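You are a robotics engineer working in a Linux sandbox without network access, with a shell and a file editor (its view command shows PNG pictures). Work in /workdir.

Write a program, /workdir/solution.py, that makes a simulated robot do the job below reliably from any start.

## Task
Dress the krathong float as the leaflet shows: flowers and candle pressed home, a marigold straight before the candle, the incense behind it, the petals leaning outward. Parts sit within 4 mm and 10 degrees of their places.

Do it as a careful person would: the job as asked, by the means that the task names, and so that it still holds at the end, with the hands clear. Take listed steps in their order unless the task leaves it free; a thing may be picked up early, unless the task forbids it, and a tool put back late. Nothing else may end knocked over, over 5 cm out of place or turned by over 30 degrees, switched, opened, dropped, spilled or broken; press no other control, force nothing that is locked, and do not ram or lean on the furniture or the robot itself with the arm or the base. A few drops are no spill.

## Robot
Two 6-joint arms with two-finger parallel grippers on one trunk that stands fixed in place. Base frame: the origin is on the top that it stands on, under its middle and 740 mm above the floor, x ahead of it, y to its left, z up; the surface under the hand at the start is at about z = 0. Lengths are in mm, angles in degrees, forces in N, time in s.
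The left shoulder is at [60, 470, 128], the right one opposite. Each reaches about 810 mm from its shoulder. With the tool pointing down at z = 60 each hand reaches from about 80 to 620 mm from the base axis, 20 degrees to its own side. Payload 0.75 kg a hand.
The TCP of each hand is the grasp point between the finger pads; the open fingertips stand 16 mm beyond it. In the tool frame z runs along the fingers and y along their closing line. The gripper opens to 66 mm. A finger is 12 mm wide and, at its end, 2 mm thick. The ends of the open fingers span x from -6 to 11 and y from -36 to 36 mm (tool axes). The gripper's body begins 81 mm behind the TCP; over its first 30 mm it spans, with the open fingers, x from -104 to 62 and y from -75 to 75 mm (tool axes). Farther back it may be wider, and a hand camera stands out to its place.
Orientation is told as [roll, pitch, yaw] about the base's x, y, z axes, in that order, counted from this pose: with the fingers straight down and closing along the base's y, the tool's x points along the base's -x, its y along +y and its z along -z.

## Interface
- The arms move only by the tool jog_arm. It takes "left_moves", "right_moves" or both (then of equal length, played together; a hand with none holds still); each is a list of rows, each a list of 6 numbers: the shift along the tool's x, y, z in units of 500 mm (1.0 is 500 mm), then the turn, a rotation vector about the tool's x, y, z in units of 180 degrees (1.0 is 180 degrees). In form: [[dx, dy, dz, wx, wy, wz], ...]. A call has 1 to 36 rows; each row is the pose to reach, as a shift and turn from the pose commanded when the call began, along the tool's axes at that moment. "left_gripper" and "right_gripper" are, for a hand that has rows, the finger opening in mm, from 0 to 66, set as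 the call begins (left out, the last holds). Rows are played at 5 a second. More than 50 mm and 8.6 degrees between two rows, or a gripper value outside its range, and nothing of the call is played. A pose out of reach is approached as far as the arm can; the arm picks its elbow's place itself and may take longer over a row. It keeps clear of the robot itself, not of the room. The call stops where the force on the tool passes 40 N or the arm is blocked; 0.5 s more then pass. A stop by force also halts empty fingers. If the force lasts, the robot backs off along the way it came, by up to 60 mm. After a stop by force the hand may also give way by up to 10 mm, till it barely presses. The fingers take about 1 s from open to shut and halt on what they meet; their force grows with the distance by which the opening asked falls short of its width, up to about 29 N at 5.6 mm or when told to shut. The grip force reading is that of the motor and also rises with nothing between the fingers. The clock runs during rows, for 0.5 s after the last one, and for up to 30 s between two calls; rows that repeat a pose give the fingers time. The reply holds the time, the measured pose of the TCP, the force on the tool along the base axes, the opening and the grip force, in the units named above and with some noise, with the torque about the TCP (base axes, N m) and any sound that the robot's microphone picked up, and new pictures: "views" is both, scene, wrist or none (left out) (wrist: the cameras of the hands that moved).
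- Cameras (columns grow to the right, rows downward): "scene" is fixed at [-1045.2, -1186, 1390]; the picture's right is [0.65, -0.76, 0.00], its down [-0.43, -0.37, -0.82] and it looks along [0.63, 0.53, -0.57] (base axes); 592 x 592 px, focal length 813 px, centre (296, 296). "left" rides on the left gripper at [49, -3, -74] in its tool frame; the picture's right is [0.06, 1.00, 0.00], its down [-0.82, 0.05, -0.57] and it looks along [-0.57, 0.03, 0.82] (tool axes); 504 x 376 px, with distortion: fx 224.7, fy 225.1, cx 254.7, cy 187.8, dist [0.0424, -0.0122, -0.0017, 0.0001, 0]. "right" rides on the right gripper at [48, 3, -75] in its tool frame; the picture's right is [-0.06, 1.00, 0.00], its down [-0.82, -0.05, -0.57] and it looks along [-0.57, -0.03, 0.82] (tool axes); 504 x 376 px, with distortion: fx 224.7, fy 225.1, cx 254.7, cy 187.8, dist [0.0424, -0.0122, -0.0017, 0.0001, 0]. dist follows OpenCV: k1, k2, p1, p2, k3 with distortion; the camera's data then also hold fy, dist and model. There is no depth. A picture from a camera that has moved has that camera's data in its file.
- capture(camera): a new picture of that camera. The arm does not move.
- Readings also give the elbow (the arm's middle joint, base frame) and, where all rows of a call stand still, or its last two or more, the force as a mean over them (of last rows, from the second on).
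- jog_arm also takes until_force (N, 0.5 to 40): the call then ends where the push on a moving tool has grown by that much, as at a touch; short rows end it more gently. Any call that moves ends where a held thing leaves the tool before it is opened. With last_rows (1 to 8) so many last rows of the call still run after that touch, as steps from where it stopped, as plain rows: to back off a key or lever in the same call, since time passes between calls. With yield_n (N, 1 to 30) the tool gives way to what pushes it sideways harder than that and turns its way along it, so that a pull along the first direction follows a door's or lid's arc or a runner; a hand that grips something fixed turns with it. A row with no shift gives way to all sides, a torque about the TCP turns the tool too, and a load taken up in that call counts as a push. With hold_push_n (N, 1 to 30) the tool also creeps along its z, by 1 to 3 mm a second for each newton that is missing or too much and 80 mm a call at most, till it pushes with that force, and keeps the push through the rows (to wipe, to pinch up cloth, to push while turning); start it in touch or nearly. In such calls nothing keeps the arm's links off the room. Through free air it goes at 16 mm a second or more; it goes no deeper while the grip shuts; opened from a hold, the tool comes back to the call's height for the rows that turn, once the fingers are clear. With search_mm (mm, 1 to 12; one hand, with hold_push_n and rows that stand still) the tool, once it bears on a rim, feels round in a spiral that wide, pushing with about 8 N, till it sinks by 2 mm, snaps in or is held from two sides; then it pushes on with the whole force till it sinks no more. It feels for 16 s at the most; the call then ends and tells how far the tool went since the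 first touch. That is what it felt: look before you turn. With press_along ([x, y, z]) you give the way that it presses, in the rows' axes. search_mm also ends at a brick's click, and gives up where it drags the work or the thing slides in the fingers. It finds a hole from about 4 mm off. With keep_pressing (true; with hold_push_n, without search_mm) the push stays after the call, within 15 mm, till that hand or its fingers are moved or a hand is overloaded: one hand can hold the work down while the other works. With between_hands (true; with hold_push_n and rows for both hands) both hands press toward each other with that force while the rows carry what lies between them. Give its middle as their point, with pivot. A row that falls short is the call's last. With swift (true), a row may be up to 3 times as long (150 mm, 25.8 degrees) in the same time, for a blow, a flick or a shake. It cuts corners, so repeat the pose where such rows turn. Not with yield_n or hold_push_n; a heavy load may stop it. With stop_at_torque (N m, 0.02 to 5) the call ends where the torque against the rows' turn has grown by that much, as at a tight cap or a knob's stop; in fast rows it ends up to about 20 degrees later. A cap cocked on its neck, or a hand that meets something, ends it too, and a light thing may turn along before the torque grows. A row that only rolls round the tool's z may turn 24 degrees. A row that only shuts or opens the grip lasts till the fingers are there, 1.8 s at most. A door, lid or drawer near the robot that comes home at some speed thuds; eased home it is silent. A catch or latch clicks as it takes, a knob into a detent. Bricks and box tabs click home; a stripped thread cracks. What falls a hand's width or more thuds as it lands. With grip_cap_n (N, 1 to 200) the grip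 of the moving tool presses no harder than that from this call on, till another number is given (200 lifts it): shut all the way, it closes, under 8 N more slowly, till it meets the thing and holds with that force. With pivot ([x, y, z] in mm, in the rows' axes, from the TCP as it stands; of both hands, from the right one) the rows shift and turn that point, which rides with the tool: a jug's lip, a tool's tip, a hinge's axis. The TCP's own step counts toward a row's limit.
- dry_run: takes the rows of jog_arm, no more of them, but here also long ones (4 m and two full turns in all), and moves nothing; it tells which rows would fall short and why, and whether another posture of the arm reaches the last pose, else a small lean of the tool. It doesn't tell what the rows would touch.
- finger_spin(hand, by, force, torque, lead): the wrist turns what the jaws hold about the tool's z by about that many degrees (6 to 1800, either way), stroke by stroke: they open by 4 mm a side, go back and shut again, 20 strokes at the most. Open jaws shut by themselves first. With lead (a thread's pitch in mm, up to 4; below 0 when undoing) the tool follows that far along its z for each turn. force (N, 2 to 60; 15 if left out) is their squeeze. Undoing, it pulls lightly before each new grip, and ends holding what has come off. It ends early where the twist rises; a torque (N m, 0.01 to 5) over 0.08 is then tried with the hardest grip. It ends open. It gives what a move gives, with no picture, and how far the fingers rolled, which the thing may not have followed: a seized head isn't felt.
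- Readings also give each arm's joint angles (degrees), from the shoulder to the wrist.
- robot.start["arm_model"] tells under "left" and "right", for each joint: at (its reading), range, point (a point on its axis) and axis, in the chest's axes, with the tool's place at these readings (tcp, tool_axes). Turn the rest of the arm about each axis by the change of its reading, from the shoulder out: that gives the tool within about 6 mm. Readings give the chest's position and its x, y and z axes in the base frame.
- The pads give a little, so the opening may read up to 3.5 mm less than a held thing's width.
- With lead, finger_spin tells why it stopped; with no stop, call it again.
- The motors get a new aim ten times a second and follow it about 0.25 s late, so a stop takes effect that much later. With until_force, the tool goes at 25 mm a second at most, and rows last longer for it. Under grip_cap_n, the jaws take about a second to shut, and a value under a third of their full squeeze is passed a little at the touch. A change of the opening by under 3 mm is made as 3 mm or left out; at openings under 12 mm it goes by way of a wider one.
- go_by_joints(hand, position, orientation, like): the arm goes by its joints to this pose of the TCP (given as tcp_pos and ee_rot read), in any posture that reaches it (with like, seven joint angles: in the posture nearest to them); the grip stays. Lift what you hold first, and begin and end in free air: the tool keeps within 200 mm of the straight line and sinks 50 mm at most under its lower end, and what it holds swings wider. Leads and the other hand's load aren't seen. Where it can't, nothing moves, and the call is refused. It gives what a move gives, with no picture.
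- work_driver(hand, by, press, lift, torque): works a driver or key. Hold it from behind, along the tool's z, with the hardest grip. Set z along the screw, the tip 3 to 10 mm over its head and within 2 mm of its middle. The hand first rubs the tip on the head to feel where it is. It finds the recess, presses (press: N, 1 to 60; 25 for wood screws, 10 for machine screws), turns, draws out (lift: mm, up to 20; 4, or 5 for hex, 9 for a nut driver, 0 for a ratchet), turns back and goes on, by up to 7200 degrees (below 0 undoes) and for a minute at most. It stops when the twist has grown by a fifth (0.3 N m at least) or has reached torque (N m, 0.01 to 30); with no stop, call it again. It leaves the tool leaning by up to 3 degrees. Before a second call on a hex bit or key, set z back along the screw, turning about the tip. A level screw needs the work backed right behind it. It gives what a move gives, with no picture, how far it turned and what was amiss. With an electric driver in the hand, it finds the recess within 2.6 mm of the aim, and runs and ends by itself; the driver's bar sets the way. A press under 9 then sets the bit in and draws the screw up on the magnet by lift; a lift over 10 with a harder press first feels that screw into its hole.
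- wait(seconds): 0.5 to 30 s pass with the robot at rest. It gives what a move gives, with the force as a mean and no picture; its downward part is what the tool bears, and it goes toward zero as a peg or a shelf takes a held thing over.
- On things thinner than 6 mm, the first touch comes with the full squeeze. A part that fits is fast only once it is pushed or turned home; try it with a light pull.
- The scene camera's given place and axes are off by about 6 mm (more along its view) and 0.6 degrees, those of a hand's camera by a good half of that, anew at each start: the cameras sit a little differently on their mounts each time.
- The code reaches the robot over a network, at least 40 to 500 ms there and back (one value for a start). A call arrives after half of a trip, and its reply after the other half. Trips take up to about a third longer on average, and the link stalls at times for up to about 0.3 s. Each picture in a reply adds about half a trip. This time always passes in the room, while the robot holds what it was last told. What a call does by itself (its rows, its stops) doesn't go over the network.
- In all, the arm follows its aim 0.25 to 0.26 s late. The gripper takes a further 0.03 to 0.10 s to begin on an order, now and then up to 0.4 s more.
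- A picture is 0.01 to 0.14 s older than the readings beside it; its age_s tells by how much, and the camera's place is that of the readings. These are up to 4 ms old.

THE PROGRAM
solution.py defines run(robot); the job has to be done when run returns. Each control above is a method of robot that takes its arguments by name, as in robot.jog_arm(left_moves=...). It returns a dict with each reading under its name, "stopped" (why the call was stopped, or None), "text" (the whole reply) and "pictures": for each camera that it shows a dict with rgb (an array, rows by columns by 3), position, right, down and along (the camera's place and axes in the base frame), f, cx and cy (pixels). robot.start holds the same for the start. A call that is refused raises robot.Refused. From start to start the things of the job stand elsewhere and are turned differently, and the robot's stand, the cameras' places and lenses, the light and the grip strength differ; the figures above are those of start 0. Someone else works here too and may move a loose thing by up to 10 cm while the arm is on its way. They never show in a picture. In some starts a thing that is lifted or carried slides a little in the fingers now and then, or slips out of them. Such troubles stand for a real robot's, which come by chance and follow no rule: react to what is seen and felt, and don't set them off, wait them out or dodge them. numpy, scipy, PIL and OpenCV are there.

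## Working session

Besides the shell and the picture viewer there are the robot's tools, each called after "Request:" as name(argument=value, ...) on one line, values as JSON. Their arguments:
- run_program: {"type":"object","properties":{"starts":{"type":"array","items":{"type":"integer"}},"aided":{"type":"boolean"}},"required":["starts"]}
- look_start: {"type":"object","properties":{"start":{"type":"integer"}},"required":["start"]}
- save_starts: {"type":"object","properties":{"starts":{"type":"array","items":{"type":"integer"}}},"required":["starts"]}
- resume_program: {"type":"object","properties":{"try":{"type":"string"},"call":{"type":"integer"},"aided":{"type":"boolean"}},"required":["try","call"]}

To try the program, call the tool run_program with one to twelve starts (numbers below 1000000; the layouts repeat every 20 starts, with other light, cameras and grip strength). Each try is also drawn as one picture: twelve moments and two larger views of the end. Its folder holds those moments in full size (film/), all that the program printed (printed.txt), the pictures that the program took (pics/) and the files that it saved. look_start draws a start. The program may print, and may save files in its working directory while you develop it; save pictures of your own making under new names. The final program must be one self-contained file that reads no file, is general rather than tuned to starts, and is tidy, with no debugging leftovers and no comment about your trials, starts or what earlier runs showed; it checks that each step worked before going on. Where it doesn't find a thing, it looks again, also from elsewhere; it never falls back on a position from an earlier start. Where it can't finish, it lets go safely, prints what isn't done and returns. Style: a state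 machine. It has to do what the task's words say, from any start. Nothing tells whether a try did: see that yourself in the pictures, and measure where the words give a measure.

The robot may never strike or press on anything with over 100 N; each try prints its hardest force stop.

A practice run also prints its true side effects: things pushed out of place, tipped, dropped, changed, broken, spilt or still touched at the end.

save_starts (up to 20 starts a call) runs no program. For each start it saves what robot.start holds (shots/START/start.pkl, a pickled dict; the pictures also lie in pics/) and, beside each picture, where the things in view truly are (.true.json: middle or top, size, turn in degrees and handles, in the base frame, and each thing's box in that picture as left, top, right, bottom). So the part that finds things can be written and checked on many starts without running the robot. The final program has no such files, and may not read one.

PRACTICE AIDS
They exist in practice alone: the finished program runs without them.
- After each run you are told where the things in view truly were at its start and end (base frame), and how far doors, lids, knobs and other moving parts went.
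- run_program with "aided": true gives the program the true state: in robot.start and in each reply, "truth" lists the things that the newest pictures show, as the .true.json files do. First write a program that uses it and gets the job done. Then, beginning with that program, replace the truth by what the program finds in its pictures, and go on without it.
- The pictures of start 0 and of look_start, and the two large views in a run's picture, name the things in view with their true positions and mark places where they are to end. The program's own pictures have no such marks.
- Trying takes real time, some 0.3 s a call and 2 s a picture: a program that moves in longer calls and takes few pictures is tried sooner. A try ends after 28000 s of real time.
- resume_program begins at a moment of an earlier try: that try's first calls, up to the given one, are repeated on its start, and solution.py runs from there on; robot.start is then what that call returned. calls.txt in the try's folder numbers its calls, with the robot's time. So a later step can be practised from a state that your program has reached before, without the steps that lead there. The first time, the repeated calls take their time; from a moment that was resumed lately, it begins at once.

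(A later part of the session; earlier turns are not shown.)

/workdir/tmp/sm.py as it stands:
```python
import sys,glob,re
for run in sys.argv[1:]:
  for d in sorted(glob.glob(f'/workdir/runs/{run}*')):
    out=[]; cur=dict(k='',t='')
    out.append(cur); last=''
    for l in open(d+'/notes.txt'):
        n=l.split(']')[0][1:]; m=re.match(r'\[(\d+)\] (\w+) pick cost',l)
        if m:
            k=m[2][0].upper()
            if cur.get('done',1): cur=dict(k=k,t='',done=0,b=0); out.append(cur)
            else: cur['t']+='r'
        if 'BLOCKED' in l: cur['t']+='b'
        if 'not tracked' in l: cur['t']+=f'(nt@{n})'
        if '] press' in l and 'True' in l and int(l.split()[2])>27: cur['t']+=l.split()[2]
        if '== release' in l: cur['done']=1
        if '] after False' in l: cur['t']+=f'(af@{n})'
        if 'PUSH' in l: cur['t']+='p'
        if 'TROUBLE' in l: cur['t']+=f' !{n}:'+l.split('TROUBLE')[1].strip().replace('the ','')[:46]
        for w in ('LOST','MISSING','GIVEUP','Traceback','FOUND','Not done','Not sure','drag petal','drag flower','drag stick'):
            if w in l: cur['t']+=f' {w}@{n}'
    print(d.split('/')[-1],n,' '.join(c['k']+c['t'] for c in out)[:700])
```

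Request:
run_program(starts=[19,10,15,14,18,0], aided=true)

```text
start 19: the program ran to its end; ended at 918 s after 637 calls; force stops 0; side effects: none; picture: runs/036_start19/film.png
truly, at the start (base frame, mm): banana trunk slice middle [360.0, 90.0, 18.0], turned -121.0 degrees; folded leaf petal middle [244.0, 347.0, 50.0], turned -69.0 degrees; folded leaf petal middle [276.0, 263.0, 50.0], turned -69.0 degrees; folded leaf petal middle [298.0, 368.0, 50.0], turned -69.0 degrees; folded leaf petal middle [330.0, 284.0, 50.0], turned -69.0 degrees; folded leaf petal middle [352.0, 389.0, 50.0], turned -69.0 degrees; folded leaf petal middle [384.0, 305.0, 50.0], turned -69.0 degrees; folded leaf petal middle [411.0, 397.0, 28.0], turned -68.0 degrees; folded leaf petal middle [438.0, 326.0, 50.0], turned -69.0 degrees; incense stick middle [350.0, -291.0, 74.0], turned -71.0 degrees; incense stick middle [397.0, -275.0, 74.0], turned -71.0 degrees; marigold flower middle [223.0, -119.0, 28.0], turned -87.0 degrees; globe amaranth flower middle [226.0, -174.0, 27.0], turned -87.0 degrees; marigold flower middle [277.0, -116.0, 28.0], turned -87.0 degrees; globe amaranth flower middle [280.0, -171.0, 27.0], turned -87.0 degrees; marigold flower middle [332.0, -113.0, 28.0], turned -87.0 degrees
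truly, at the end (base frame, mm): banana trunk slice middle [228.0, 100.0, 18.0], turned -116.0 degrees; folded leaf petal middle [223.0, 13.0, 60.0], turned -3.0 degrees; folded leaf petal middle [164.0, 42.0, 60.0], turned -48.0 degrees; folded leaf petal middle [141.0, 104.0, 60.0], turned -93.0 degrees; folded leaf petal middle [315.0, 95.0, 60.0], turned 87.0 degrees; folded leaf petal middle [293.0, 158.0, 60.0], turned 132.0 degrees; folded leaf petal middle [170.0, 164.0, 60.0], turned -138.0 degrees; folded leaf petal middle [286.0, 36.0, 60.0], turned 42.0 degrees; folded leaf petal middle [233.0, 187.0, 60.0], turned 177.0 degrees; incense stick middle [249.0, 94.0, 84.0], turned -153.0 degrees; incense stick middle [243.0, 113.0, 84.0], turned -76.0 degrees; incense stick middle [231.0, 83.0, 84.0], turned -93.0 degrees; marigold flower middle [251.0, 148.0, 38.0], turned 125.0 degrees; globe amaranth flower middle [278.0, 118.0, 37.0], turned -175.0 degrees; marigold flower middle [205.0, 52.0, 38.0], turned 75.0 degrees; globe amaranth flower middle [246.0, 50.0, 37.0], turned 7.0 degrees
[636] == choose
[636] == finish

start 10: the program ran to its end; ended at 962 s after 571 calls; force stops 0; side effects: none; picture: runs/036_start10/film.png
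truly, at the start (base frame, mm): banana trunk slice middle [222.0, -13.0, 18.0], turned 89.0 degrees; folded leaf petal middle [328.0, 276.0, 50.0], turned -99.0 degrees; folded leaf petal middle [314.0, 187.0, 50.0], turned -99.0 degrees; folded leaf petal middle [385.0, 268.0, 50.0], turned -99.0 degrees; folded leaf petal middle [372.0, 179.0, 50.0], turned -99.0 degrees; folded leaf petal middle [442.0, 259.0, 50.0], turned -99.0 degrees; folded leaf petal middle [429.0, 170.0, 50.0], turned -99.0 degrees; folded leaf petal middle [500.0, 250.0, 50.0], turned -99.0 degrees; folded leaf petal middle [486.0, 161.0, 50.0], turned -99.0 degrees; incense stick middle [368.0, -369.0, 74.0], turned -63.0 degrees; incense stick middle [413.0, -346.0, 74.0], turned -63.0 degrees; incense stick middle [458.0, -323.0, 74.0], turned -63.0 degrees; marigold flower middle [282.0, -180.0, 28.0], turned -79.0 degrees; globe amaranth flower middle [293.0, -234.0, 27.0], turned -79.0 degrees; marigold flower middle [336.0, -170.0, 28.0], turned -79.0 degrees; globe amaranth flower middle [347.0, -223.0, 27.0], turned -79.0 degrees
truly, at the end (base frame, mm): banana trunk slice middle [140.0, 168.0, 18.0], turned 77.0 degrees; folded leaf petal middle [226.0, 181.0, 60.0], turned 99.0 degrees; folded leaf petal middle [210.0, 117.0, 60.0], turned 54.0 degrees; folded leaf petal middle [191.0, 238.0, 60.0], turned 144.0 degrees; folded leaf petal middle [54.0, 154.0, 60.0], turned -81.0 degrees; folded leaf petal middle [127.0, 254.0, 60.0], turned -171.0 degrees; folded leaf petal middle [69.0, 218.0, 60.0], turned -126.0 degrees; folded leaf petal middle [154.0, 82.0, 60.0], turned 9.0 degrees; folded leaf petal middle [89.0, 97.0, 60.0], turned -36.0 degrees; incense stick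 middle [127.0, 152.0, 84.0], turned 144.0 degrees; incense stick middle [122.0, 168.0, 84.0], turned 99.0 degrees; incense stick middle [135.0, 191.0, 84.0], turned 63.0 degrees; marigold flower middle [152.0, 219.0, 38.0], turned -180.0 degrees; globe amaranth flower middle [185.0, 196.0, 37.0], turned 80.0 degrees; marigold flower middle [88.0, 180.0, 38.0], turned -3.0 degrees; globe amaranth flower middle [112.0, 213.0, 37.0], turned -42.0 degrees
[570] == choose
[570] == finish

start 15: the program ran to its end; ended at 1080 s after 672 calls; force stops 1, the hardest at 40 N; side effects: krathong petal is still touched; picture: runs/036_start15/film.png
truly, at the start (base frame, mm): banana trunk slice middle [216.0, 136.0, 18.0], turned 109.0 degrees; folded leaf petal middle [194.0, 407.0, 50.0], turned -84.0 degrees; folded leaf petal middle [204.0, 318.0, 50.0], turned -84.0 degrees; folded leaf petal middle [252.0, 414.0, 50.0], turned -84.0 degrees; folded leaf petal middle [261.0, 324.0, 50.0], turned -84.0 degrees; folded leaf petal middle [309.0, 420.0, 50.0], turned -84.0 degrees; folded leaf petal middle [319.0, 330.0, 50.0], turned -84.0 degrees; folded leaf petal middle [367.0, 426.0, 50.0], turned -84.0 degrees; folded leaf petal middle [377.0, 337.0, 50.0], turned -84.0 degrees; incense stick middle [225.0, -247.0, 74.0], turned -73.0 degrees; incense stick middle [273.0, -232.0, 74.0], turned -73.0 degrees; incense stick middle [321.0, -217.0, 74.0], turned -73.0 degrees; marigold flower middle [182.0, -50.0, 28.0], turned -83.0 degrees; globe amaranth flower middle [189.0, -104.0, 27.0], turned -83.0 degrees; marigold flower middle [237.0, -43.0, 28.0], turned -83.0 degrees; globe amaranth flower middle [243.0, -98.0, 27.0], turned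 -83.0 degrees
truly, at the end (base frame, mm): banana trunk slice middle [236.0, 102.0, 18.0], turned 107.0 degrees; folded leaf petal middle [291.0, 35.0, 60.0], turned 40.0 degrees; folded leaf petal middle [450.0, -10.0, 41.0], turned -52.0 degrees; folded leaf petal middle [322.0, 93.0, 60.0], turned 85.0 degrees; folded leaf petal middle [149.0, 110.0, 60.0], turned -95.0 degrees; folded leaf petal middle [303.0, 157.0, 60.0], turned 130.0 degrees; folded leaf petal middle [181.0, 169.0, 60.0], turned -140.0 degrees; folded leaf petal middle [245.0, 188.0, 60.0], turned 175.0 degrees; incense stick middle [226.0, 80.0, 84.0], turned -142.0 degrees; incense stick middle [220.0, 94.0, 84.0], turned -154.0 degrees; incense stick middle [218.0, 119.0, 84.0], turned 174.0 degrees; marigold flower middle [220.0, 153.0, 38.0], turned -175.0 degrees; globe amaranth flower middle [261.0, 149.0, 37.0], turned -156.0 degrees; marigold flower middle [185.0, 86.0, 38.0], turned 21.0 degrees; globe amaranth flower middle [211.0, 55.0, 37.0], turned -40.0 degrees; marigold flower middle [251.0, 51.0, 38.0], turned -35.0 degrees
[672] TROUBLE the left arm stopped: out of reach
[672] Not done: 2 x petal not set in the slice.

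start 14: the program ran to its end; ended at 765 s after 526 calls; force stops 0; side effects: none; picture: runs/036_start14/film.png
truly, at the start (base frame, mm): banana trunk slice middle [255.0, 78.0, 18.0], turned 104.0 degrees; folded leaf petal middle [205.0, 431.0, 50.0], turned -106.0 degrees; folded leaf petal middle [180.0, 344.0, 50.0], turned -106.0 degrees; folded leaf petal middle [261.0, 414.0, 50.0], turned -106.0 degrees; folded leaf petal middle [236.0, 328.0, 50.0], turned -106.0 degrees; folded leaf petal middle [317.0, 398.0, 50.0], turned -106.0 degrees; folded leaf petal middle [292.0, 312.0, 50.0], turned -106.0 degrees; folded leaf petal middle [372.0, 382.0, 50.0], turned -106.0 degrees; folded leaf petal middle [347.0, 296.0, 50.0], turned -106.0 degrees; incense stick middle [275.0, -270.0, 74.0], turned -99.0 degrees; incense stick middle [324.0, -277.0, 74.0], turned -99.0 degrees; incense stick middle [374.0, -285.0, 74.0], turned -99.0 degrees; marigold flower middle [264.0, -72.0, 28.0], turned -95.0 degrees; globe amaranth flower middle [260.0, -127.0, 27.0], turned -95.0 degrees; marigold flower middle [319.0, -77.0, 28.0], turned -95.0 degrees; globe amaranth flower middle [315.0, -132.0, 27.0], turned -95.0 degrees
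truly, at the end (base frame, mm): banana trunk slice middle [263.0, 112.0, 18.0], turned 108.0 degrees; folded leaf petal middle [200.0, 432.0, 50.0], turned -106.0 degrees; folded leaf petal middle [364.0, 467.0, 3.0], turned 137.0 degrees; folded leaf petal middle [320.0, 47.0, 60.0], turned 41.0 degrees; folded leaf petal middle [176.0, 118.0, 60.0], turned -94.0 degrees; folded leaf petal middle [329.0, 169.0, 60.0], turned 131.0 degrees; folded leaf petal middle [350.0, 106.0, 60.0], turned 86.0 degrees; folded leaf petal middle [269.0, 199.0, 60.0], turned 176.0 degrees; folded leaf petal middle [206.0, 178.0, 60.0], turned -139.0 degrees; incense stick middle [261.0, 93.0, 84.0], turned -154.0 degrees; incense stick middle [242.0, 106.0, 84.0], turned 170.0 degrees; incense stick middle [249.0, 124.0, 84.0], turned 175.0 degrees; marigold flower middle [246.0, 163.0, 38.0], turned -173.0 degrees; globe amaranth flower middle [287.0, 160.0, 37.0], turned -154.0 degrees; marigold flower middle [213.0, 96.0, 38.0], turned -44.0 degrees; globe amaranth flower middle [239.0, 65.0, 37.0], turned -47.0 degrees
[521] GIVEUP petal
[526] Not done: 2 x petal not set in the slice.

start 18: the program ran to its end; ended at 862 s after 562 calls; force stops 0; side effects: none; picture: runs/036_start18/film.png
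truly, at the start (base frame, mm): banana trunk slice middle [193.0, 91.0, 18.0], turned -69.0 degrees; folded leaf petal middle [182.0, 396.0, 50.0], turned -84.0 degrees; folded leaf petal middle [191.0, 307.0, 50.0], turned -84.0 degrees; folded leaf petal middle [240.0, 402.0, 50.0], turned -84.0 degrees; folded leaf petal middle [249.0, 313.0, 50.0], turned -84.0 degrees; folded leaf petal middle [298.0, 408.0, 50.0], turned -84.0 degrees; folded leaf petal middle [307.0, 318.0, 50.0], turned -84.0 degrees; folded leaf petal middle [355.0, 414.0, 50.0], turned -84.0 degrees; folded leaf petal middle [364.0, 324.0, 50.0], turned -84.0 degrees; incense stick middle [192.0, -291.0, 74.0], turned -127.0 degrees; incense stick middle [232.0, -321.0, 74.0], turned -127.0 degrees; incense stick middle [272.0, -351.0, 74.0], turned -127.0 degrees; marigold flower middle [162.0, -81.0, 28.0], turned -88.0 degrees; globe amaranth flower middle [165.0, -136.0, 27.0], turned -88.0 degrees; marigold flower middle [217.0, -79.0, 28.0], turned -88.0 degrees; globe amaranth flower middle [220.0, -134.0, 27.0], turned -88.0 degrees
truly, at the end (base frame, mm): banana trunk slice middle [239.0, 115.0, 18.0], turned -62.0 degrees; folded leaf petal middle [247.0, 28.0, 60.0], turned 6.0 degrees; folded leaf petal middle [306.0, 60.0, 60.0], turned 51.0 degrees; folded leaf petal middle [184.0, 47.0, 60.0], turned -39.0 degrees; folded leaf petal middle [152.0, 105.0, 60.0], turned -84.0 degrees; folded leaf petal middle [294.0, 182.0, 60.0], turned 141.0 degrees; folded leaf petal middle [171.0, 169.0, 60.0], turned -129.0 degrees; folded leaf petal middle [230.0, 201.0, 60.0], turned -174.0 degrees; incense stick middle [241.0, 140.0, 84.0], turned 81.0 degrees; incense stick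 middle [252.0, 126.0, 84.0], turned 95.0 degrees; incense stick middle [258.0, 108.0, 84.0], turned 67.0 degrees; marigold flower middle [213.0, 161.0, 38.0], turned 113.0 degrees; marigold flower middle [264.0, 68.0, 38.0], turned 18.0 degrees; globe amaranth flower middle [188.0, 130.0, 37.0], turned 9.0 degrees; globe amaranth flower middle [254.0, 165.0, 37.0], turned 102.0 degrees; marigold flower middle [192.0, 89.0, 38.0], turned 71.0 degrees
[561] == choose
[561] == finish

start 0: the program ran to its end; ended at 903 s after 625 calls; force stops 0; side effects: none; picture: runs/036_start0/film.png
truly, at the start (base frame, mm): banana trunk slice middle [354.0, 21.0, 18.0], turned -28.0 degrees; folded leaf petal middle [256.0, 346.0, 28.0], turned 93.0 degrees; folded leaf petal middle [244.0, 240.0, 50.0], turned -90.0 degrees; folded leaf petal middle [302.0, 330.0, 50.0], turned -90.0 degrees; folded leaf petal middle [302.0, 240.0, 50.0], turned -90.0 degrees; folded leaf petal middle [360.0, 330.0, 50.0], turned -90.0 degrees; folded leaf petal middle [360.0, 240.0, 50.0], turned -90.0 degrees; folded leaf petal middle [418.0, 330.0, 50.0], turned -90.0 degrees; folded leaf petal middle [418.0, 240.0, 50.0], turned -90.0 degrees; incense stick middle [360.0, -359.0, 74.0], turned -61.0 degrees; incense stick middle [403.0, -335.0, 74.0], turned -61.0 degrees; marigold flower middle [241.0, -152.0, 28.0], turned -98.0 degrees; globe amaranth flower middle [233.0, -207.0, 27.0], turned -98.0 degrees; marigold flower middle [296.0, -161.0, 28.0], turned -98.0 degrees; globe amaranth flower middle [288.0, -215.0, 27.0], turned -98.0 degrees; marigold flower middle [350.0, -169.0, 28.0], turned -98.0 degrees
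truly, at the end (base frame, mm): banana trunk slice middle [226.0, 100.0, 18.0], turned -34.0 degrees; folded leaf petal middle [274.0, 28.0, 60.0], turned 34.0 degrees; folded leaf petal middle [153.0, 53.0, 60.0], turned -56.0 degrees; folded leaf petal middle [311.0, 83.0, 60.0], turned 79.0 degrees; folded leaf petal middle [209.0, 15.0, 60.0], turned -11.0 degrees; folded leaf petal middle [299.0, 148.0, 60.0], turned 124.0 degrees; folded leaf petal middle [141.0, 117.0, 60.0], turned -101.0 degrees; folded leaf petal middle [244.0, 185.0, 60.0], turned 169.0 degrees; folded leaf petal middle [179.0, 173.0, 60.0], turned -146.0 degrees; incense stick middle [217.0, 124.0, 84.0], turned 153.0 degrees; incense stick middle [233.0, 114.0, 84.0], turned -41.0 degrees; incense stick middle [246.0, 97.0, 84.0], turned -11.0 degrees; marigold flower middle [182.0, 130.0, 38.0], turned -111.0 degrees; globe amaranth flower middle [278.0, 110.0, 37.0], turned -111.0 degrees; marigold flower middle [270.0, 70.0, 38.0], turned -117.0 degrees; globe amaranth flower middle [236.0, 48.0, 37.0], turned 7.0 degrees
[623] == choose
[623] == finish
```

```bash
cd /workdir; cat src/h_job.py
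```

```text
# ---------------------------------------------------------------- the job

PARKED = {"left": hand_pose(vec(240, 420, 260), -15), "right": hand_pose(vec(240, -410, 260), 15)}
OVERVIEW = {"left": ((330, 330), (330, 60)), "right": ((330, -300), (330, -130), (300, 40))}
FINGERTIPS = vec(2, 0, 16)
OFFER = shift(300, -30, 225) @ rot_z(-105) @ rot_y(-70)     # where a petal passes from hand to hand, tip along x
AIM_OFF = (0, 0, 0.5, 0.9, 0, 1.2, 1.4, 0, 1.7, 2.0, 0.7, 2.4)      # by how much to aim beside a seat after misses
PATIENCE = 90           # steps that one part may take; a trouble counts as eight


class Job:
    """The state machine. Each state does one step, checks it and returns the next state."""

    def __init__(self, robot):
        self.robot, self.bench = robot, Bench()
        self.slice = self.bench.slice
        self.hands = {side: Hand(robot, side) for side in ("left", "right")}
        self.hand = self.hands["right"]
        self.kind = self.seat = self.home = self.line = None
        self.misses = self.effort = self.drags = 0
        self.surveyed = []
        self.searched = False       # whether a fallen petal has been looked for since the last sign of one
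        self.lost_at = None         # where that sign was
        self.wanted = None          # a part that takes extra steps to get at
        self.edge_grip = None       # the left hand's grip while it holds a petal by the edges

    def run(self):
        state = self.survey
        while state:
            self.effort += 1
            if self.effort > PATIENCE:
                state = self.give_up
            note('==', state.__name__)
            try:
                state = state()
            except (Trouble, self.robot.Refused) as trouble:
                note('TROUBLE', trouble)
                self.effort += 8
                state = None if state == self.give_up else self.recover
        self.report()

    def report(self):
        for kind in KINDS:
            count = sum(seat.kind == kind and not seat.part for seat in self.slice.seats)
            if count:
                print(f"Not done: {count} x {kind} not set in the slice.")
            count = sum(seat.kind == kind and seat.doubtful for seat in self.slice.seats if seat.part)
            if count:
                print(f"Not sure: {count} x {kind} set, but not found to be home.")

    # Moves and looks that the states share.

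    def use(self, side):
        """Make this the working hand, with the other one out of its way."""
        if self.hand.side != side:
            self.travel(PARKED[self.hand.side])
            self.hand = self.hands[side]
        return self.hand

    def travel(self, pose, **options):
        self.hand.follow(route(self.hand, pose, self.bench.obstacles()), **options)

    def look_at(self, target, height, turn=0, lean=5):
        self.travel(viewpoint(self.hand, target, height, turn, lean, self.bench.obstacles()))
        return self.hand.look()

    def overview(self):
        return [self.look_at(vec(x, y, 20), 250) for x, y in OVERVIEW[self.hand.side]]

    def find(self, thing, views=None):
        """Look for a thing where it was, then wherever an overview suggests."""
        def places():
            if thing.pose is not None:
                yield thing.pose
            yield from thing.candidates(views or self.overview())
        for place in places():
            for height, turn, lean in ((215, 0, 10), (200, -40, 20), (200, 40, 20)):
                if thing.track(self.hand, self.look_at(apply(place, thing.top * UP), height, turn, lean)):
                    return
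        raise Trouble(f"the {thing.name} is nowhere to be seen")

    def calibrate(self):
        """Learn the working hand's errors from views of the slice; return an overview."""
        hand = self.hand
        views = self.overview()
        hand.white = table_colour(views)
        for view in views:
            view.paint(hand.white)
        self.find(self.slice, views)
        sights = []
        for height, turn, lean in ((175, -55, 15), (175, 0, 28), (175, 55, 15), (165, 15, 0),
                                   (150, -30, 25), (150, 30, 25), (150, 0, 12)):
            if len(sights) < 4:
                view = self.look_at(apply(self.slice.pose, SLICE_TOP * UP), height, turn, lean)
                sights += [view] * self.slice.track(hand, view)
        if len(sights) < 2:
            raise Trouble("the slice shows too poorly to go by")
        hand.find_fingers(views + sights)
        hand.calibrate(sights)
        note('offsets', hand.offsets, 'mount', difference(hand.mount, hand.stated_mount)[:3])
        self.find(self.slice)
        for view in views:
            view.pose = hand.model(view.read, hand.offsets) @ hand.mount
        return views

    def drag(self, thing, way):
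        """Press the fingertips on a thing and draw it along; tell whether there was room to do that."""
        hand = self.hand
        cost, grip = self.bench.plan_drag(hand, thing, way)
        note('drag', thing.name, way, 'cost', cost)
        if cost >= BLOCKED:
            return False
        self.travel(raised(thing.pose @ grip, 45), grip=12)
        before = thing.pose
        if not thing.track(hand, hand.look()) or length(difference(thing.pose, before)) > 15:
            raise Trouble(f"the {thing.name} is not where it was")
        hand.go(raised(thing.pose @ grip, -3), 8)
        start = hand.read
        hand.bear([start] * 2, FINGERTIPS, -20 * UP)
        hand.bear(hand.straight(start, shift(way) @ start, 8), FINGERTIPS, 3 * unit(way) - 20 * UP)
        hand.relax()
        thing.pose = shift(way) @ thing.pose
        hand.go(raised(hand.pose, 45))
        self.find(thing)
        return True

    def over_seat(self, height):
        """The hand's pose with the held part's point this high over the mouth of its seat."""
        return raised(self.slice.pose @ self.home @ inverse(self.hand.part.local), self.kind.depth + height)

    def mouth(self):
        return (self.slice.pose @ self.seat.pose)[:3, 3]

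    def offset(self):
        """Where the held part's point is, counted from the mouth of its seat."""
        return self.hand.part.pose[:3, 3] - self.mouth()

    def backdrop(self, pose):
        """From 0 to 1, how plain the slice is behind the held part's point, seen with the hand in this pose."""
        hand = self.hand
        if not self.kind.pin:
            return 1.0
        eye, pin = (pose @ hand.mount)[:3, 3], apply(pose @ hand.part.local, np.outer((-3, 0, 3, 6), UP))
        behind = eye + (pin - eye) * (eye[2] - SLICE_TOP) / (eye[2] - pin[:, 2:])
        holes = apply(self.slice.pose, [seat.pose[:3, 3] for seat in self.slice.seats])
        return min(ramp(np.linalg.norm(holes[:, None] - behind, axis=2).min(), 3.5, 6.5),
                   1 - self.bench.obstacles().hidden(eye, behind[1]))

    def sight(self):
        """Find the slice in a new view, and the held part too where its point shows well."""
        hand = self.hand
        view = hand.look()
        if not hand.holds():
            raise Trouble(f"the {self.kind.name} has slipped out")
        if not self.slice.track(hand, view):
            raise Trouble("the slice is not where it was")
        if self.backdrop(hand.pose) > 0.5 and self.offset()[2] > 1:
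            hand.part.track_in_hand(view)
        note('off', self.offset(), 'turn', difference(hand.part.pose, self.slice.pose @ self.home)[3:])

    def sight_fallen(self, petal, turn, slack):
        view = self.look_at(apply(petal.pose @ BLADE, 25 * UP), 150, turn)
        petal.rack.track(self.hand, view)
        return petal.locate(view, vec(1, slack, slack, slack, 1.5, 1.5))

    def lose(self, part):
        """The part that the working hand had is gone."""
        note('LOST', part.pose[:3, 3])
        self.lost_at, self.searched = part.pose[:3, 3] * vec(1, 1, 0), False
        part.holder = self.hand.part = self.edge_grip = None

    # The states.

    def survey(self):
        """Let each hand learn its errors and find the slice and its racks."""
        for side in ("left", "right"):
            if side not in self.surveyed:
                self.use(side)
                views = self.calibrate()
                for rack in self.bench.racks:
                    if rack.parts[0].kind.side == side:
                        self.find(rack, views)
                self.surveyed.append(side)
        self.effort = 0
        return self.choose

    def choose(self):
        """Take up the next kind of part in the leaflet's order."""
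        wanted = {seat.kind for seat in self.slice.seats if not seat.part}
        self.kind = next((kind for kind in KINDS.values() if kind.name in wanted), None)
        if self.kind is None:
            return self.finish
        if self.hand.side != self.kind.side:
            self.use(self.kind.side)
            self.find(self.slice)
            self.drags = 0
        if self.kind.name == "petal" and not self.searched:
            return self.search
        if length((self.slice.pose[:3, 3] - self.hand.shoulder)[:2]) > REACH_LIMITS[self.hand.side]:
            if length(self.bench.station(self.hand) - self.slice.pose[:3, 3]) > 25 + 15 * self.drags:
                return self.draw_slice
        return self.pick

    def draw_slice(self):
        """Bring the slice within easy reach of the working hand."""
        if not self.drag(self.slice, self.bench.station(self.hand) - self.slice.pose[:3, 3]):
            return self.pick
        self.drags += 1
        return self.choose

    def draw_rack(self):
        """Draw a rack a little away from the shoulder, next to which the hand cannot work."""
        rack = self.wanted.rack
        self.find(rack)
        rack.shifted = True
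        self.drag(rack, self.bench.clear_of_shoulder(self.hand, self.wanted))
        return self.pick

    def pick(self):
        """Take the easiest part of the kind out of its rack."""
        hand, kind = self.hand, self.kind
        parts = [part for part in self.bench.parts if part.kind is kind and part.holder in self.bench.racks
                 and part.doubts < 2]
        if not parts:
            if kind.name == "petal":
                return self.search
            raise Trouble(f"there is no {kind.name} in the rack")
        cost, part, grip = self.bench.plan_pick(hand, parts)
        note(kind.name, 'pick cost', round(cost, 2), part.pose[:3, 3], hand.solve(part.pose @ grip), grip[2, 3])
        cramped = length((part.pose[:3, 3] - hand.shoulder)[:2]) < 200 and not part.rack.shifted
        if cramped and (cost >= BLOCKED or len(part.tried) > 1):
            self.wanted = part
            return self.draw_rack
        if cost >= BLOCKED:
            raise Trouble(f"no {kind.name} can be reached")
        self.travel(part.hover(grip), grip=max(kind.opening, WIDE))
        before, view = part.pose, hand.look()
        if not part.holder.track(hand, view):
            note('rack not tracked')
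            self.find(part.holder)
            return self.pick
        note('moved', difference(part.pose, before), 'shown', part.shown(view))
        if length(difference(part.pose, before)) > 12:
            return self.pick
        if part.shown(view) < 0.1:
            note('MISSING')
            part.doubts += 1
            return self.pick
        goal = part.pose @ grip
        part.tried.append(grip)
        if length((part.backed(goal, 55) - hand.pose)[:2, 3]) > 4:
            hand.go(part.backed(goal, (hand.pose - goal)[2, 3] - 12), 10)
        hand.go(part.backed(goal, 10), 10)
        hand.creep(np.zeros(3), goal[:3, 3])
        if length(hand.pose[:3, 3] - goal[:3, 3]) > 5:
            raise Trouble(f"the fingers do not get round the {kind.name}")
        hand.grip(kind.shut, grip_cap_n=kind.squeeze)
        note('width', hand.width, difference(hand.pose, goal))
        if not kind.widths[0] < hand.width < kind.widths[1]:
            part.doubts += 1
            raise Trouble(f"the {kind.name} is not in the fingers")
        hand.part, hand.snapped, self.misses = part.taken_by(hand, grip[:3, 3]), False, 0
        return self.draw_out

    def draw_out(self):
        """Lift the part. A stiff pin that leans outward would wedge and take its light rack along."""
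        hand, part, start = self.hand, self.hand.part, self.hand.pose
        if self.kind.name in ("candle", "incense"):
            mouth = apply(part.pose, self.kind.depth * UP)
            axis = unit(UP + 0.04 * unit(part.rack.pose[:3, 3] - mouth * vec(1, 1, 0)))
            leaning = nudge(start, np.r_[0, 0, 0, np.degrees(np.cross(part.pose[:3, 2], axis))], mouth)
            hand.follow([hand.reading_for(raised(leaning, height)) for height in (1, 4, 9, 14)])
            if part.rack.rise(hand.look(), mouth) > 6:
                hand.go(start, 5)
                hand.part, part.holder, part.local = None, part.rack, part.place
                raise Trouble(f"the {self.kind.name} sticks in its rack")
        hand.go(raised(hand.pose, self.kind.depth + 15 - (hand.pose - start)[2, 3]), 7)
        return self.carry

    def search(self):
        """See whether a petal lies flat, on its rack or on the table."""
        hand, petals = self.hand, [part for part in self.bench.parts if part.kind is self.kind]
        rack, loose = petals[0].rack, [part for part in petals if part.holder is not self.slice]
        views = self.overview()
        if self.lost_at is not None:
            views += [self.look_at(self.lost_at, 250, turn, 0) for turn in (-70, 70)]
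        for turn, lean in ((-60, 5), (0, -10), (60, 5)):
            views.append(self.look_at(apply(rack.pose, RACK_TOP * UP), 220, turn, lean))
            rack.track(hand, views[-1])
        for level in (Level(RACK_TOP), Level(0.0)):
            for place in level.candidates(views):
                if rack.covers(place[:3, 3]) != (level.top > RACK_TOP):
                    continue
                petal = min(loose, key=lambda part: part.claim(views[-3:], place[:3, 3]))
                note('FOUND', place[:2, 3], heading(place[:, 0]), level.top, petals.index(petal))
                before = petal.holder, petal.local
                petal.holder, petal.local, petal.votes = level, level.petal_at(place), 0
                if all(self.sight_fallen(petal, turn, slack) for turn, slack in ((-50, 8), (50, 3))):
                    self.wanted = petal
                    return self.take_up
                petal.holder, petal.local = before
        self.searched = True
        if not any(part.holder is rack and part.doubts < 2 for part in loose):
            raise Trouble("a petal is nowhere to be seen")
        return self.choose

    def take_up(self):
        """A petal that lies flat can only be lifted by its edges."""
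        hand, petal = self.hand, self.wanted
        cost, frame, grip = self.bench.plan_edge_grip(hand, petal)
        note('edge grip', cost, hand.solve(frame @ grip))
        if cost >= BLOCKED:
            raise Trouble("the fallen petal cannot be reached")
        self.travel(raised(frame @ grip, 70), grip=66)
        view = hand.look()
        petal.rack.track(hand, view)
        if not petal.locate(view, vec(1, 4, 4, 4, 1.5, 1.5)):
            raise Trouble("the fallen petal is not where it was")
        frame = self.bench.plan_edge_grip(hand, petal)[1]
        hand.go(raised(frame @ grip, 10), 10)
        hand.creep(np.zeros(3), (frame @ grip)[:3, 3])
        hand.lean_on(np.clip((hand.pose - frame @ grip)[2, 3], 0, 3) + 1.5)
        note('down', difference(hand.pose, frame @ grip), hand.force)
        hand.part, self.edge_grip = petal, grip
        petal.holder, petal.local = hand, inverse(hand.pose) @ petal.pose
        hand.grip(42.5, grip_cap_n=8)
        note('edge width', hand.width, difference(hand.pose, frame @ grip))
        obstacles = self.bench.obstacles([petal.rack])
        hand.go(max((shift(frame[:3, 0] * along + 45 * UP) @ hand.pose for along in (0, -22, 22)),
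                    key=lambda pose: obstacles.gaps(pose, hand.width, petal).min()), 6)
        return self.offer

    def offer(self):
        """See that the petal is in the left hand, and hold it out, upright, to the right one."""
        giver = self.use("left")
        if not giver.part.locate(giver.look(), vec(2, 3, 3, 4, 2, 8), giver.width):
            self.lose(giver.part)
            return self.choose
        self.travel(OFFER @ self.edge_grip)
        self.hand = self.hands["right"]
        return self.take_over

    def take_over(self):
        """Take the offered petal by its faces; then the left hand lets go and makes room."""
        hand, giver, kind = self.hand, self.hands["left"], self.kind
        petal = copy.copy(giver.part)
        petal.holder, petal.local = Level(0.0), petal.pose
        middle = apply(petal.pose @ BLADE, 25 * UP)
        self.travel(viewpoint(hand, middle, middle[2] + 70, -10, 45, self.bench.obstacles()), grip=50)
        if not petal.locate(hand.look(), vec(12, 12, 12, 5, 5, 5), giver.width):
            raise Trouble("the offered petal does not show")
        for slack in (3.0, 1.5):
            grip = min((grip for _, grip in kind.grips[:2]), key=lambda grip: abs(hand.solve(petal.pose @ grip)[5]))
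            hand.go(petal.backed(petal.pose @ grip, 25 + 10 * slack), 15)
            petal.locate(hand.look(), np.full(6, slack), giver.width)
        grip = min((grip for _, grip in kind.grips[:2]), key=lambda grip: abs(hand.solve(petal.pose @ grip)[5]))
        for _ in range(2):
            hand.go(petal.pose @ grip, 8)
        hand.grip(kind.shut, grip_cap_n=kind.squeeze)
        note('taken over', hand.width, difference(hand.pose, petal.pose @ grip))
        if not kind.widths[0] < hand.width < kind.widths[1]:
            raise Trouble("the offered petal is not in the fingers")
        petal.taken_by(hand, grip[:3, 3])
        hand.part, giver.part, self.edge_grip = giver.part, None, None
        hand.part.holder, hand.part.local, hand.part.gripped = hand, petal.local, petal.local
        hand.part.spread = hand.part.spread + vec(0.2, 2.5, 2.5, 0, 0.2, 0.4)
        hand.snapped, self.misses = False, 0
        giver.grip(66)
        giver.go(giver.pose @ shift(0, 0, -60), 10)
        giver.follow(route(giver, PARKED["left"], self.bench.obstacles()))
        self.find(self.slice)
        return self.carry

    def carry(self):
        """Bring the part over its seat."""
        hand, part = self.hand, self.hand.part
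        cost, self.seat, self.home = self.bench.plan_place(hand, part, part.local,
                                                           self.bench.open_seats(hand, self.kind))
        note('place cost', round(cost, 2), 'seat', self.slice.seats.index(self.seat), hand.solve(self.over_seat(0)))
        if cost >= BLOCKED:
            raise Trouble(f"no seat for the {self.kind.name} can be reached")
        self.travel(max((self.over_seat(height) for height in (32, 38, 26, 45)), key=self.backdrop))
        before = self.slice.pose
        self.sight()
        return self.carry if length(difference(self.slice.pose, before)) > 12 else self.align

    def align(self):
        """Come down on the seat in steps, looking each time."""
        hand, part = self.hand, self.hand.part
        hand.go(self.over_seat(16), 6)
        self.sight()
        hand.creep(part.local[:3, 3], self.mouth() + 9 * UP)
        if self.offset()[2] > 6.5:
            hand.creep(part.local[:3, 3], self.mouth() + 4.5 * UP)
        self.sight()
        return self.enter

    def enter(self):
        """Put the point into the mouth, so lightly that a miss does no harm; after misses, aim around it."""
        hand, point = self.hand, self.hand.part.local[:3, 3]
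        aim = self.mouth() + apply(rot_z(137 * self.misses), vec(AIM_OFF[self.misses % len(AIM_OFF)], 0, 0))
        hand.creep(point, aim - 3.5 * UP)
        for count in range(4):
            note('probe', self.offset(), hand.force)
            if self.offset()[2] < -3.5 or count and hand.force[2] > 4:
                break
            hand.lean_on(2.5)
        note('entered', self.offset(), hand.force)
        return self.sink if self.offset()[2] < -2.8 else self.back_off

    def back_off(self):
        """Lift a part that does not go in. A point that stands on the slice tells how far it reaches."""
        hand, part = self.hand, self.hand.part
        note('BLOCKED')
        height = self.offset()[2]
        if height > -10:
            error = height - np.clip(height, -1.5, 0.5)
            part.local = part.gripped = inverse(hand.pose) @ raised(part.pose, -error)
        hand.relax()
        hand.go(raised(hand.pose, 26 - min(height, 0)), 6, touching=True)
        self.misses += 1
        if self.misses % 3 == 0:
            return self.carry
        if self.kind.pin:
            self.sight()
        return self.align

    def sink(self):
        """Lower the part to the bottom of its seat; the hand has to follow its aim."""
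        hand, kind = self.hand, self.kind
        self.line = hand.read
        for depth in (11, kind.depth + 1) if kind.snaps else (8, 12, kind.depth + 1):
            hand.go(raised(hand.pose, -max(depth + self.offset()[2], 1)), 4, touching=True)
            note('sunk', self.offset()[2], hand.force, hand.width)
            pushed_back = depth < kind.depth and hand.force[2] > 7
            if (pushed_back or self.offset()[2] > -depth / 2) and not hand.snapped:
                return self.back_off
        return self.press

    def press(self):
        """Push the part home; one that snaps in is pushed harder until it is heard to."""
        hand, kind, bias = self.hand, self.kind, np.zeros(6)
        for force in range(7, 36 if kind.snaps else 12, 4):
            if hand.snapped or not kind.snaps and self.offset()[2] < 1.5 - kind.depth:
                break
            upright = raised(self.line, hand.read[2, 3] - self.line[2, 3])
            bias[3:] += 0.6 * (hand.solve(upright) - hand.solve(hand.read))[3:] * (force > 7)
            hand.bear([upright] * 2, hand.part.local[:3, 3], -force * UP, bias)
            note('press', force, difference(hand.read, self.line), hand.force, hand.snapped, self.offset()[2])
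        if not kind.snaps and self.offset()[2] > 4.5 - kind.depth and self.misses < 6:
            return self.back_off
        return self.release

    def release(self):
        hand, part = self.hand, self.hand.part
        hand.relax()
        hand.grip(self.kind.opening)
        hand.part, part.holder, part.local, self.seat.part = None, self.slice, self.home, part
        self.misses = 0
        return self.inspect

    def inspect(self):
        """Back away and see that the part stands in its seat, if need be from higher up as well."""
        hand, seat, part = self.hand, self.seat, self.seat.part
        for _ in range(2):
            hand.go(within_reach(hand, part.backed(hand.pose, 45)), 10)
            view = hand.look()
            tracked = self.slice.track(hand, view)
            if tracked and part.shown(view) < 0.2 and self.slice.gapes(view, seat):
                seat.part = None
                self.lose(part)
                return self.choose
            seat.doubtful = not (tracked and part.stands(view))
            note('after', not seat.doubtful, part.shown(view))
            if not seat.doubtful:
                break
        if self.kind.snaps and not hand.snapped:
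            if self.misses < 3:
                return self.push_down
            seat.doubtful = True
        self.effort = 0
        return self.choose

    def push_down(self):
        """Press a part that has not snapped in home from above, with the shut fingertips."""
        hand, part = self.hand, self.seat.part
        cost, grip = self.bench.plan_push(hand, part)
        note('PUSH', cost)
        self.travel(raised(part.pose @ grip, 25), grip=4)
        self.slice.track(hand, hand.look())
        hand.go(raised(part.pose @ grip, 10), 6)
        hand.creep(FINGERTIPS, apply(part.pose @ grip, FINGERTIPS) - UP)
        line, bias = hand.read, np.zeros(6)
        for force in range(7, 36, 4):
            if hand.snapped:
                break
            upright = raised(line, hand.read[2, 3] - line[2, 3])
            bias[3:] += 0.6 * (hand.solve(upright) - hand.solve(hand.read))[3:] * (force > 7)
            hand.bear([upright] * 2, FINGERTIPS, -force * UP, bias)
            note('push', force, difference(hand.read, line), hand.force, hand.snapped)
        hand.relax()
        hand.go(raised(hand.pose, 10), 10)
        hand.grip(WIDE)
        self.misses += 1
        return self.inspect

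    def recover(self):
        """After a trouble: stop pushing, come up and get one's bearings again."""
        hand = self.hand
        hand.relax()
        if hand.holds() and hand.snapped:
            return self.release
        if hand.part and not hand.holds():
            self.lose(hand.part)
        if not hand.part and self.kind and hand.width < self.kind.opening - 3:
            hand.grip(self.kind.opening)
        if self.edge_grip is not None and not hand.part:
            hand.go(hand.pose @ shift(0, 0, -50), 10, touching=True)
        elif hand.pose[2, 3] < 200:
            hand.go(within_reach(hand, raised(hand.pose, 45)), 10, touching=True)
        if len(self.surveyed) < 2:
            return self.survey
        if self.edge_grip is not None:
            return self.offer
        self.find(self.slice)
        return self.carry if hand.part else self.choose

    def give_up(self):
        """Lay down what a hand still holds."""
        for hand in self.hands.values():
            if hand.holds():
                rest = self.bench.plan_rest(self.use(hand.side))
                self.travel(raised(rest, 40))
                hand.go(rest, 6)
                hand.grip(min(hand.width + 25, 66))
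                hand.part = None
                hand.go(raised(rest, 60), 10)
        return self.finish()

    def finish(self):
        self.travel(PARKED[self.hand.side])


def run(robot):
    Job(robot).run()
```

```bash
cd /workdir/tmp; python sm.py 036_start15 2>&1 | cut -c1-220 | tail -40; echo; python sm.py 036_start14 2>&1 | cut -c1-220| tail -30
```

```text
036_start15 672  M M31 M M Ab A A A C I I I P P P P P P Pbbbbbbbbbbbbbbb !662:left arm stopped: stopped in row 10 (left hand !666:no seat for petal can be reached !669:no seat for petal can be reached GIVEUP@669 !672:lef

036_start14 526  M M M M Ab A A A C I I I P P P P P P P !496:there is no clear way for left hand !500:there is no clear way for left hand !503:there is no clear way for left hand !506:there is no clear way for left hand 
```

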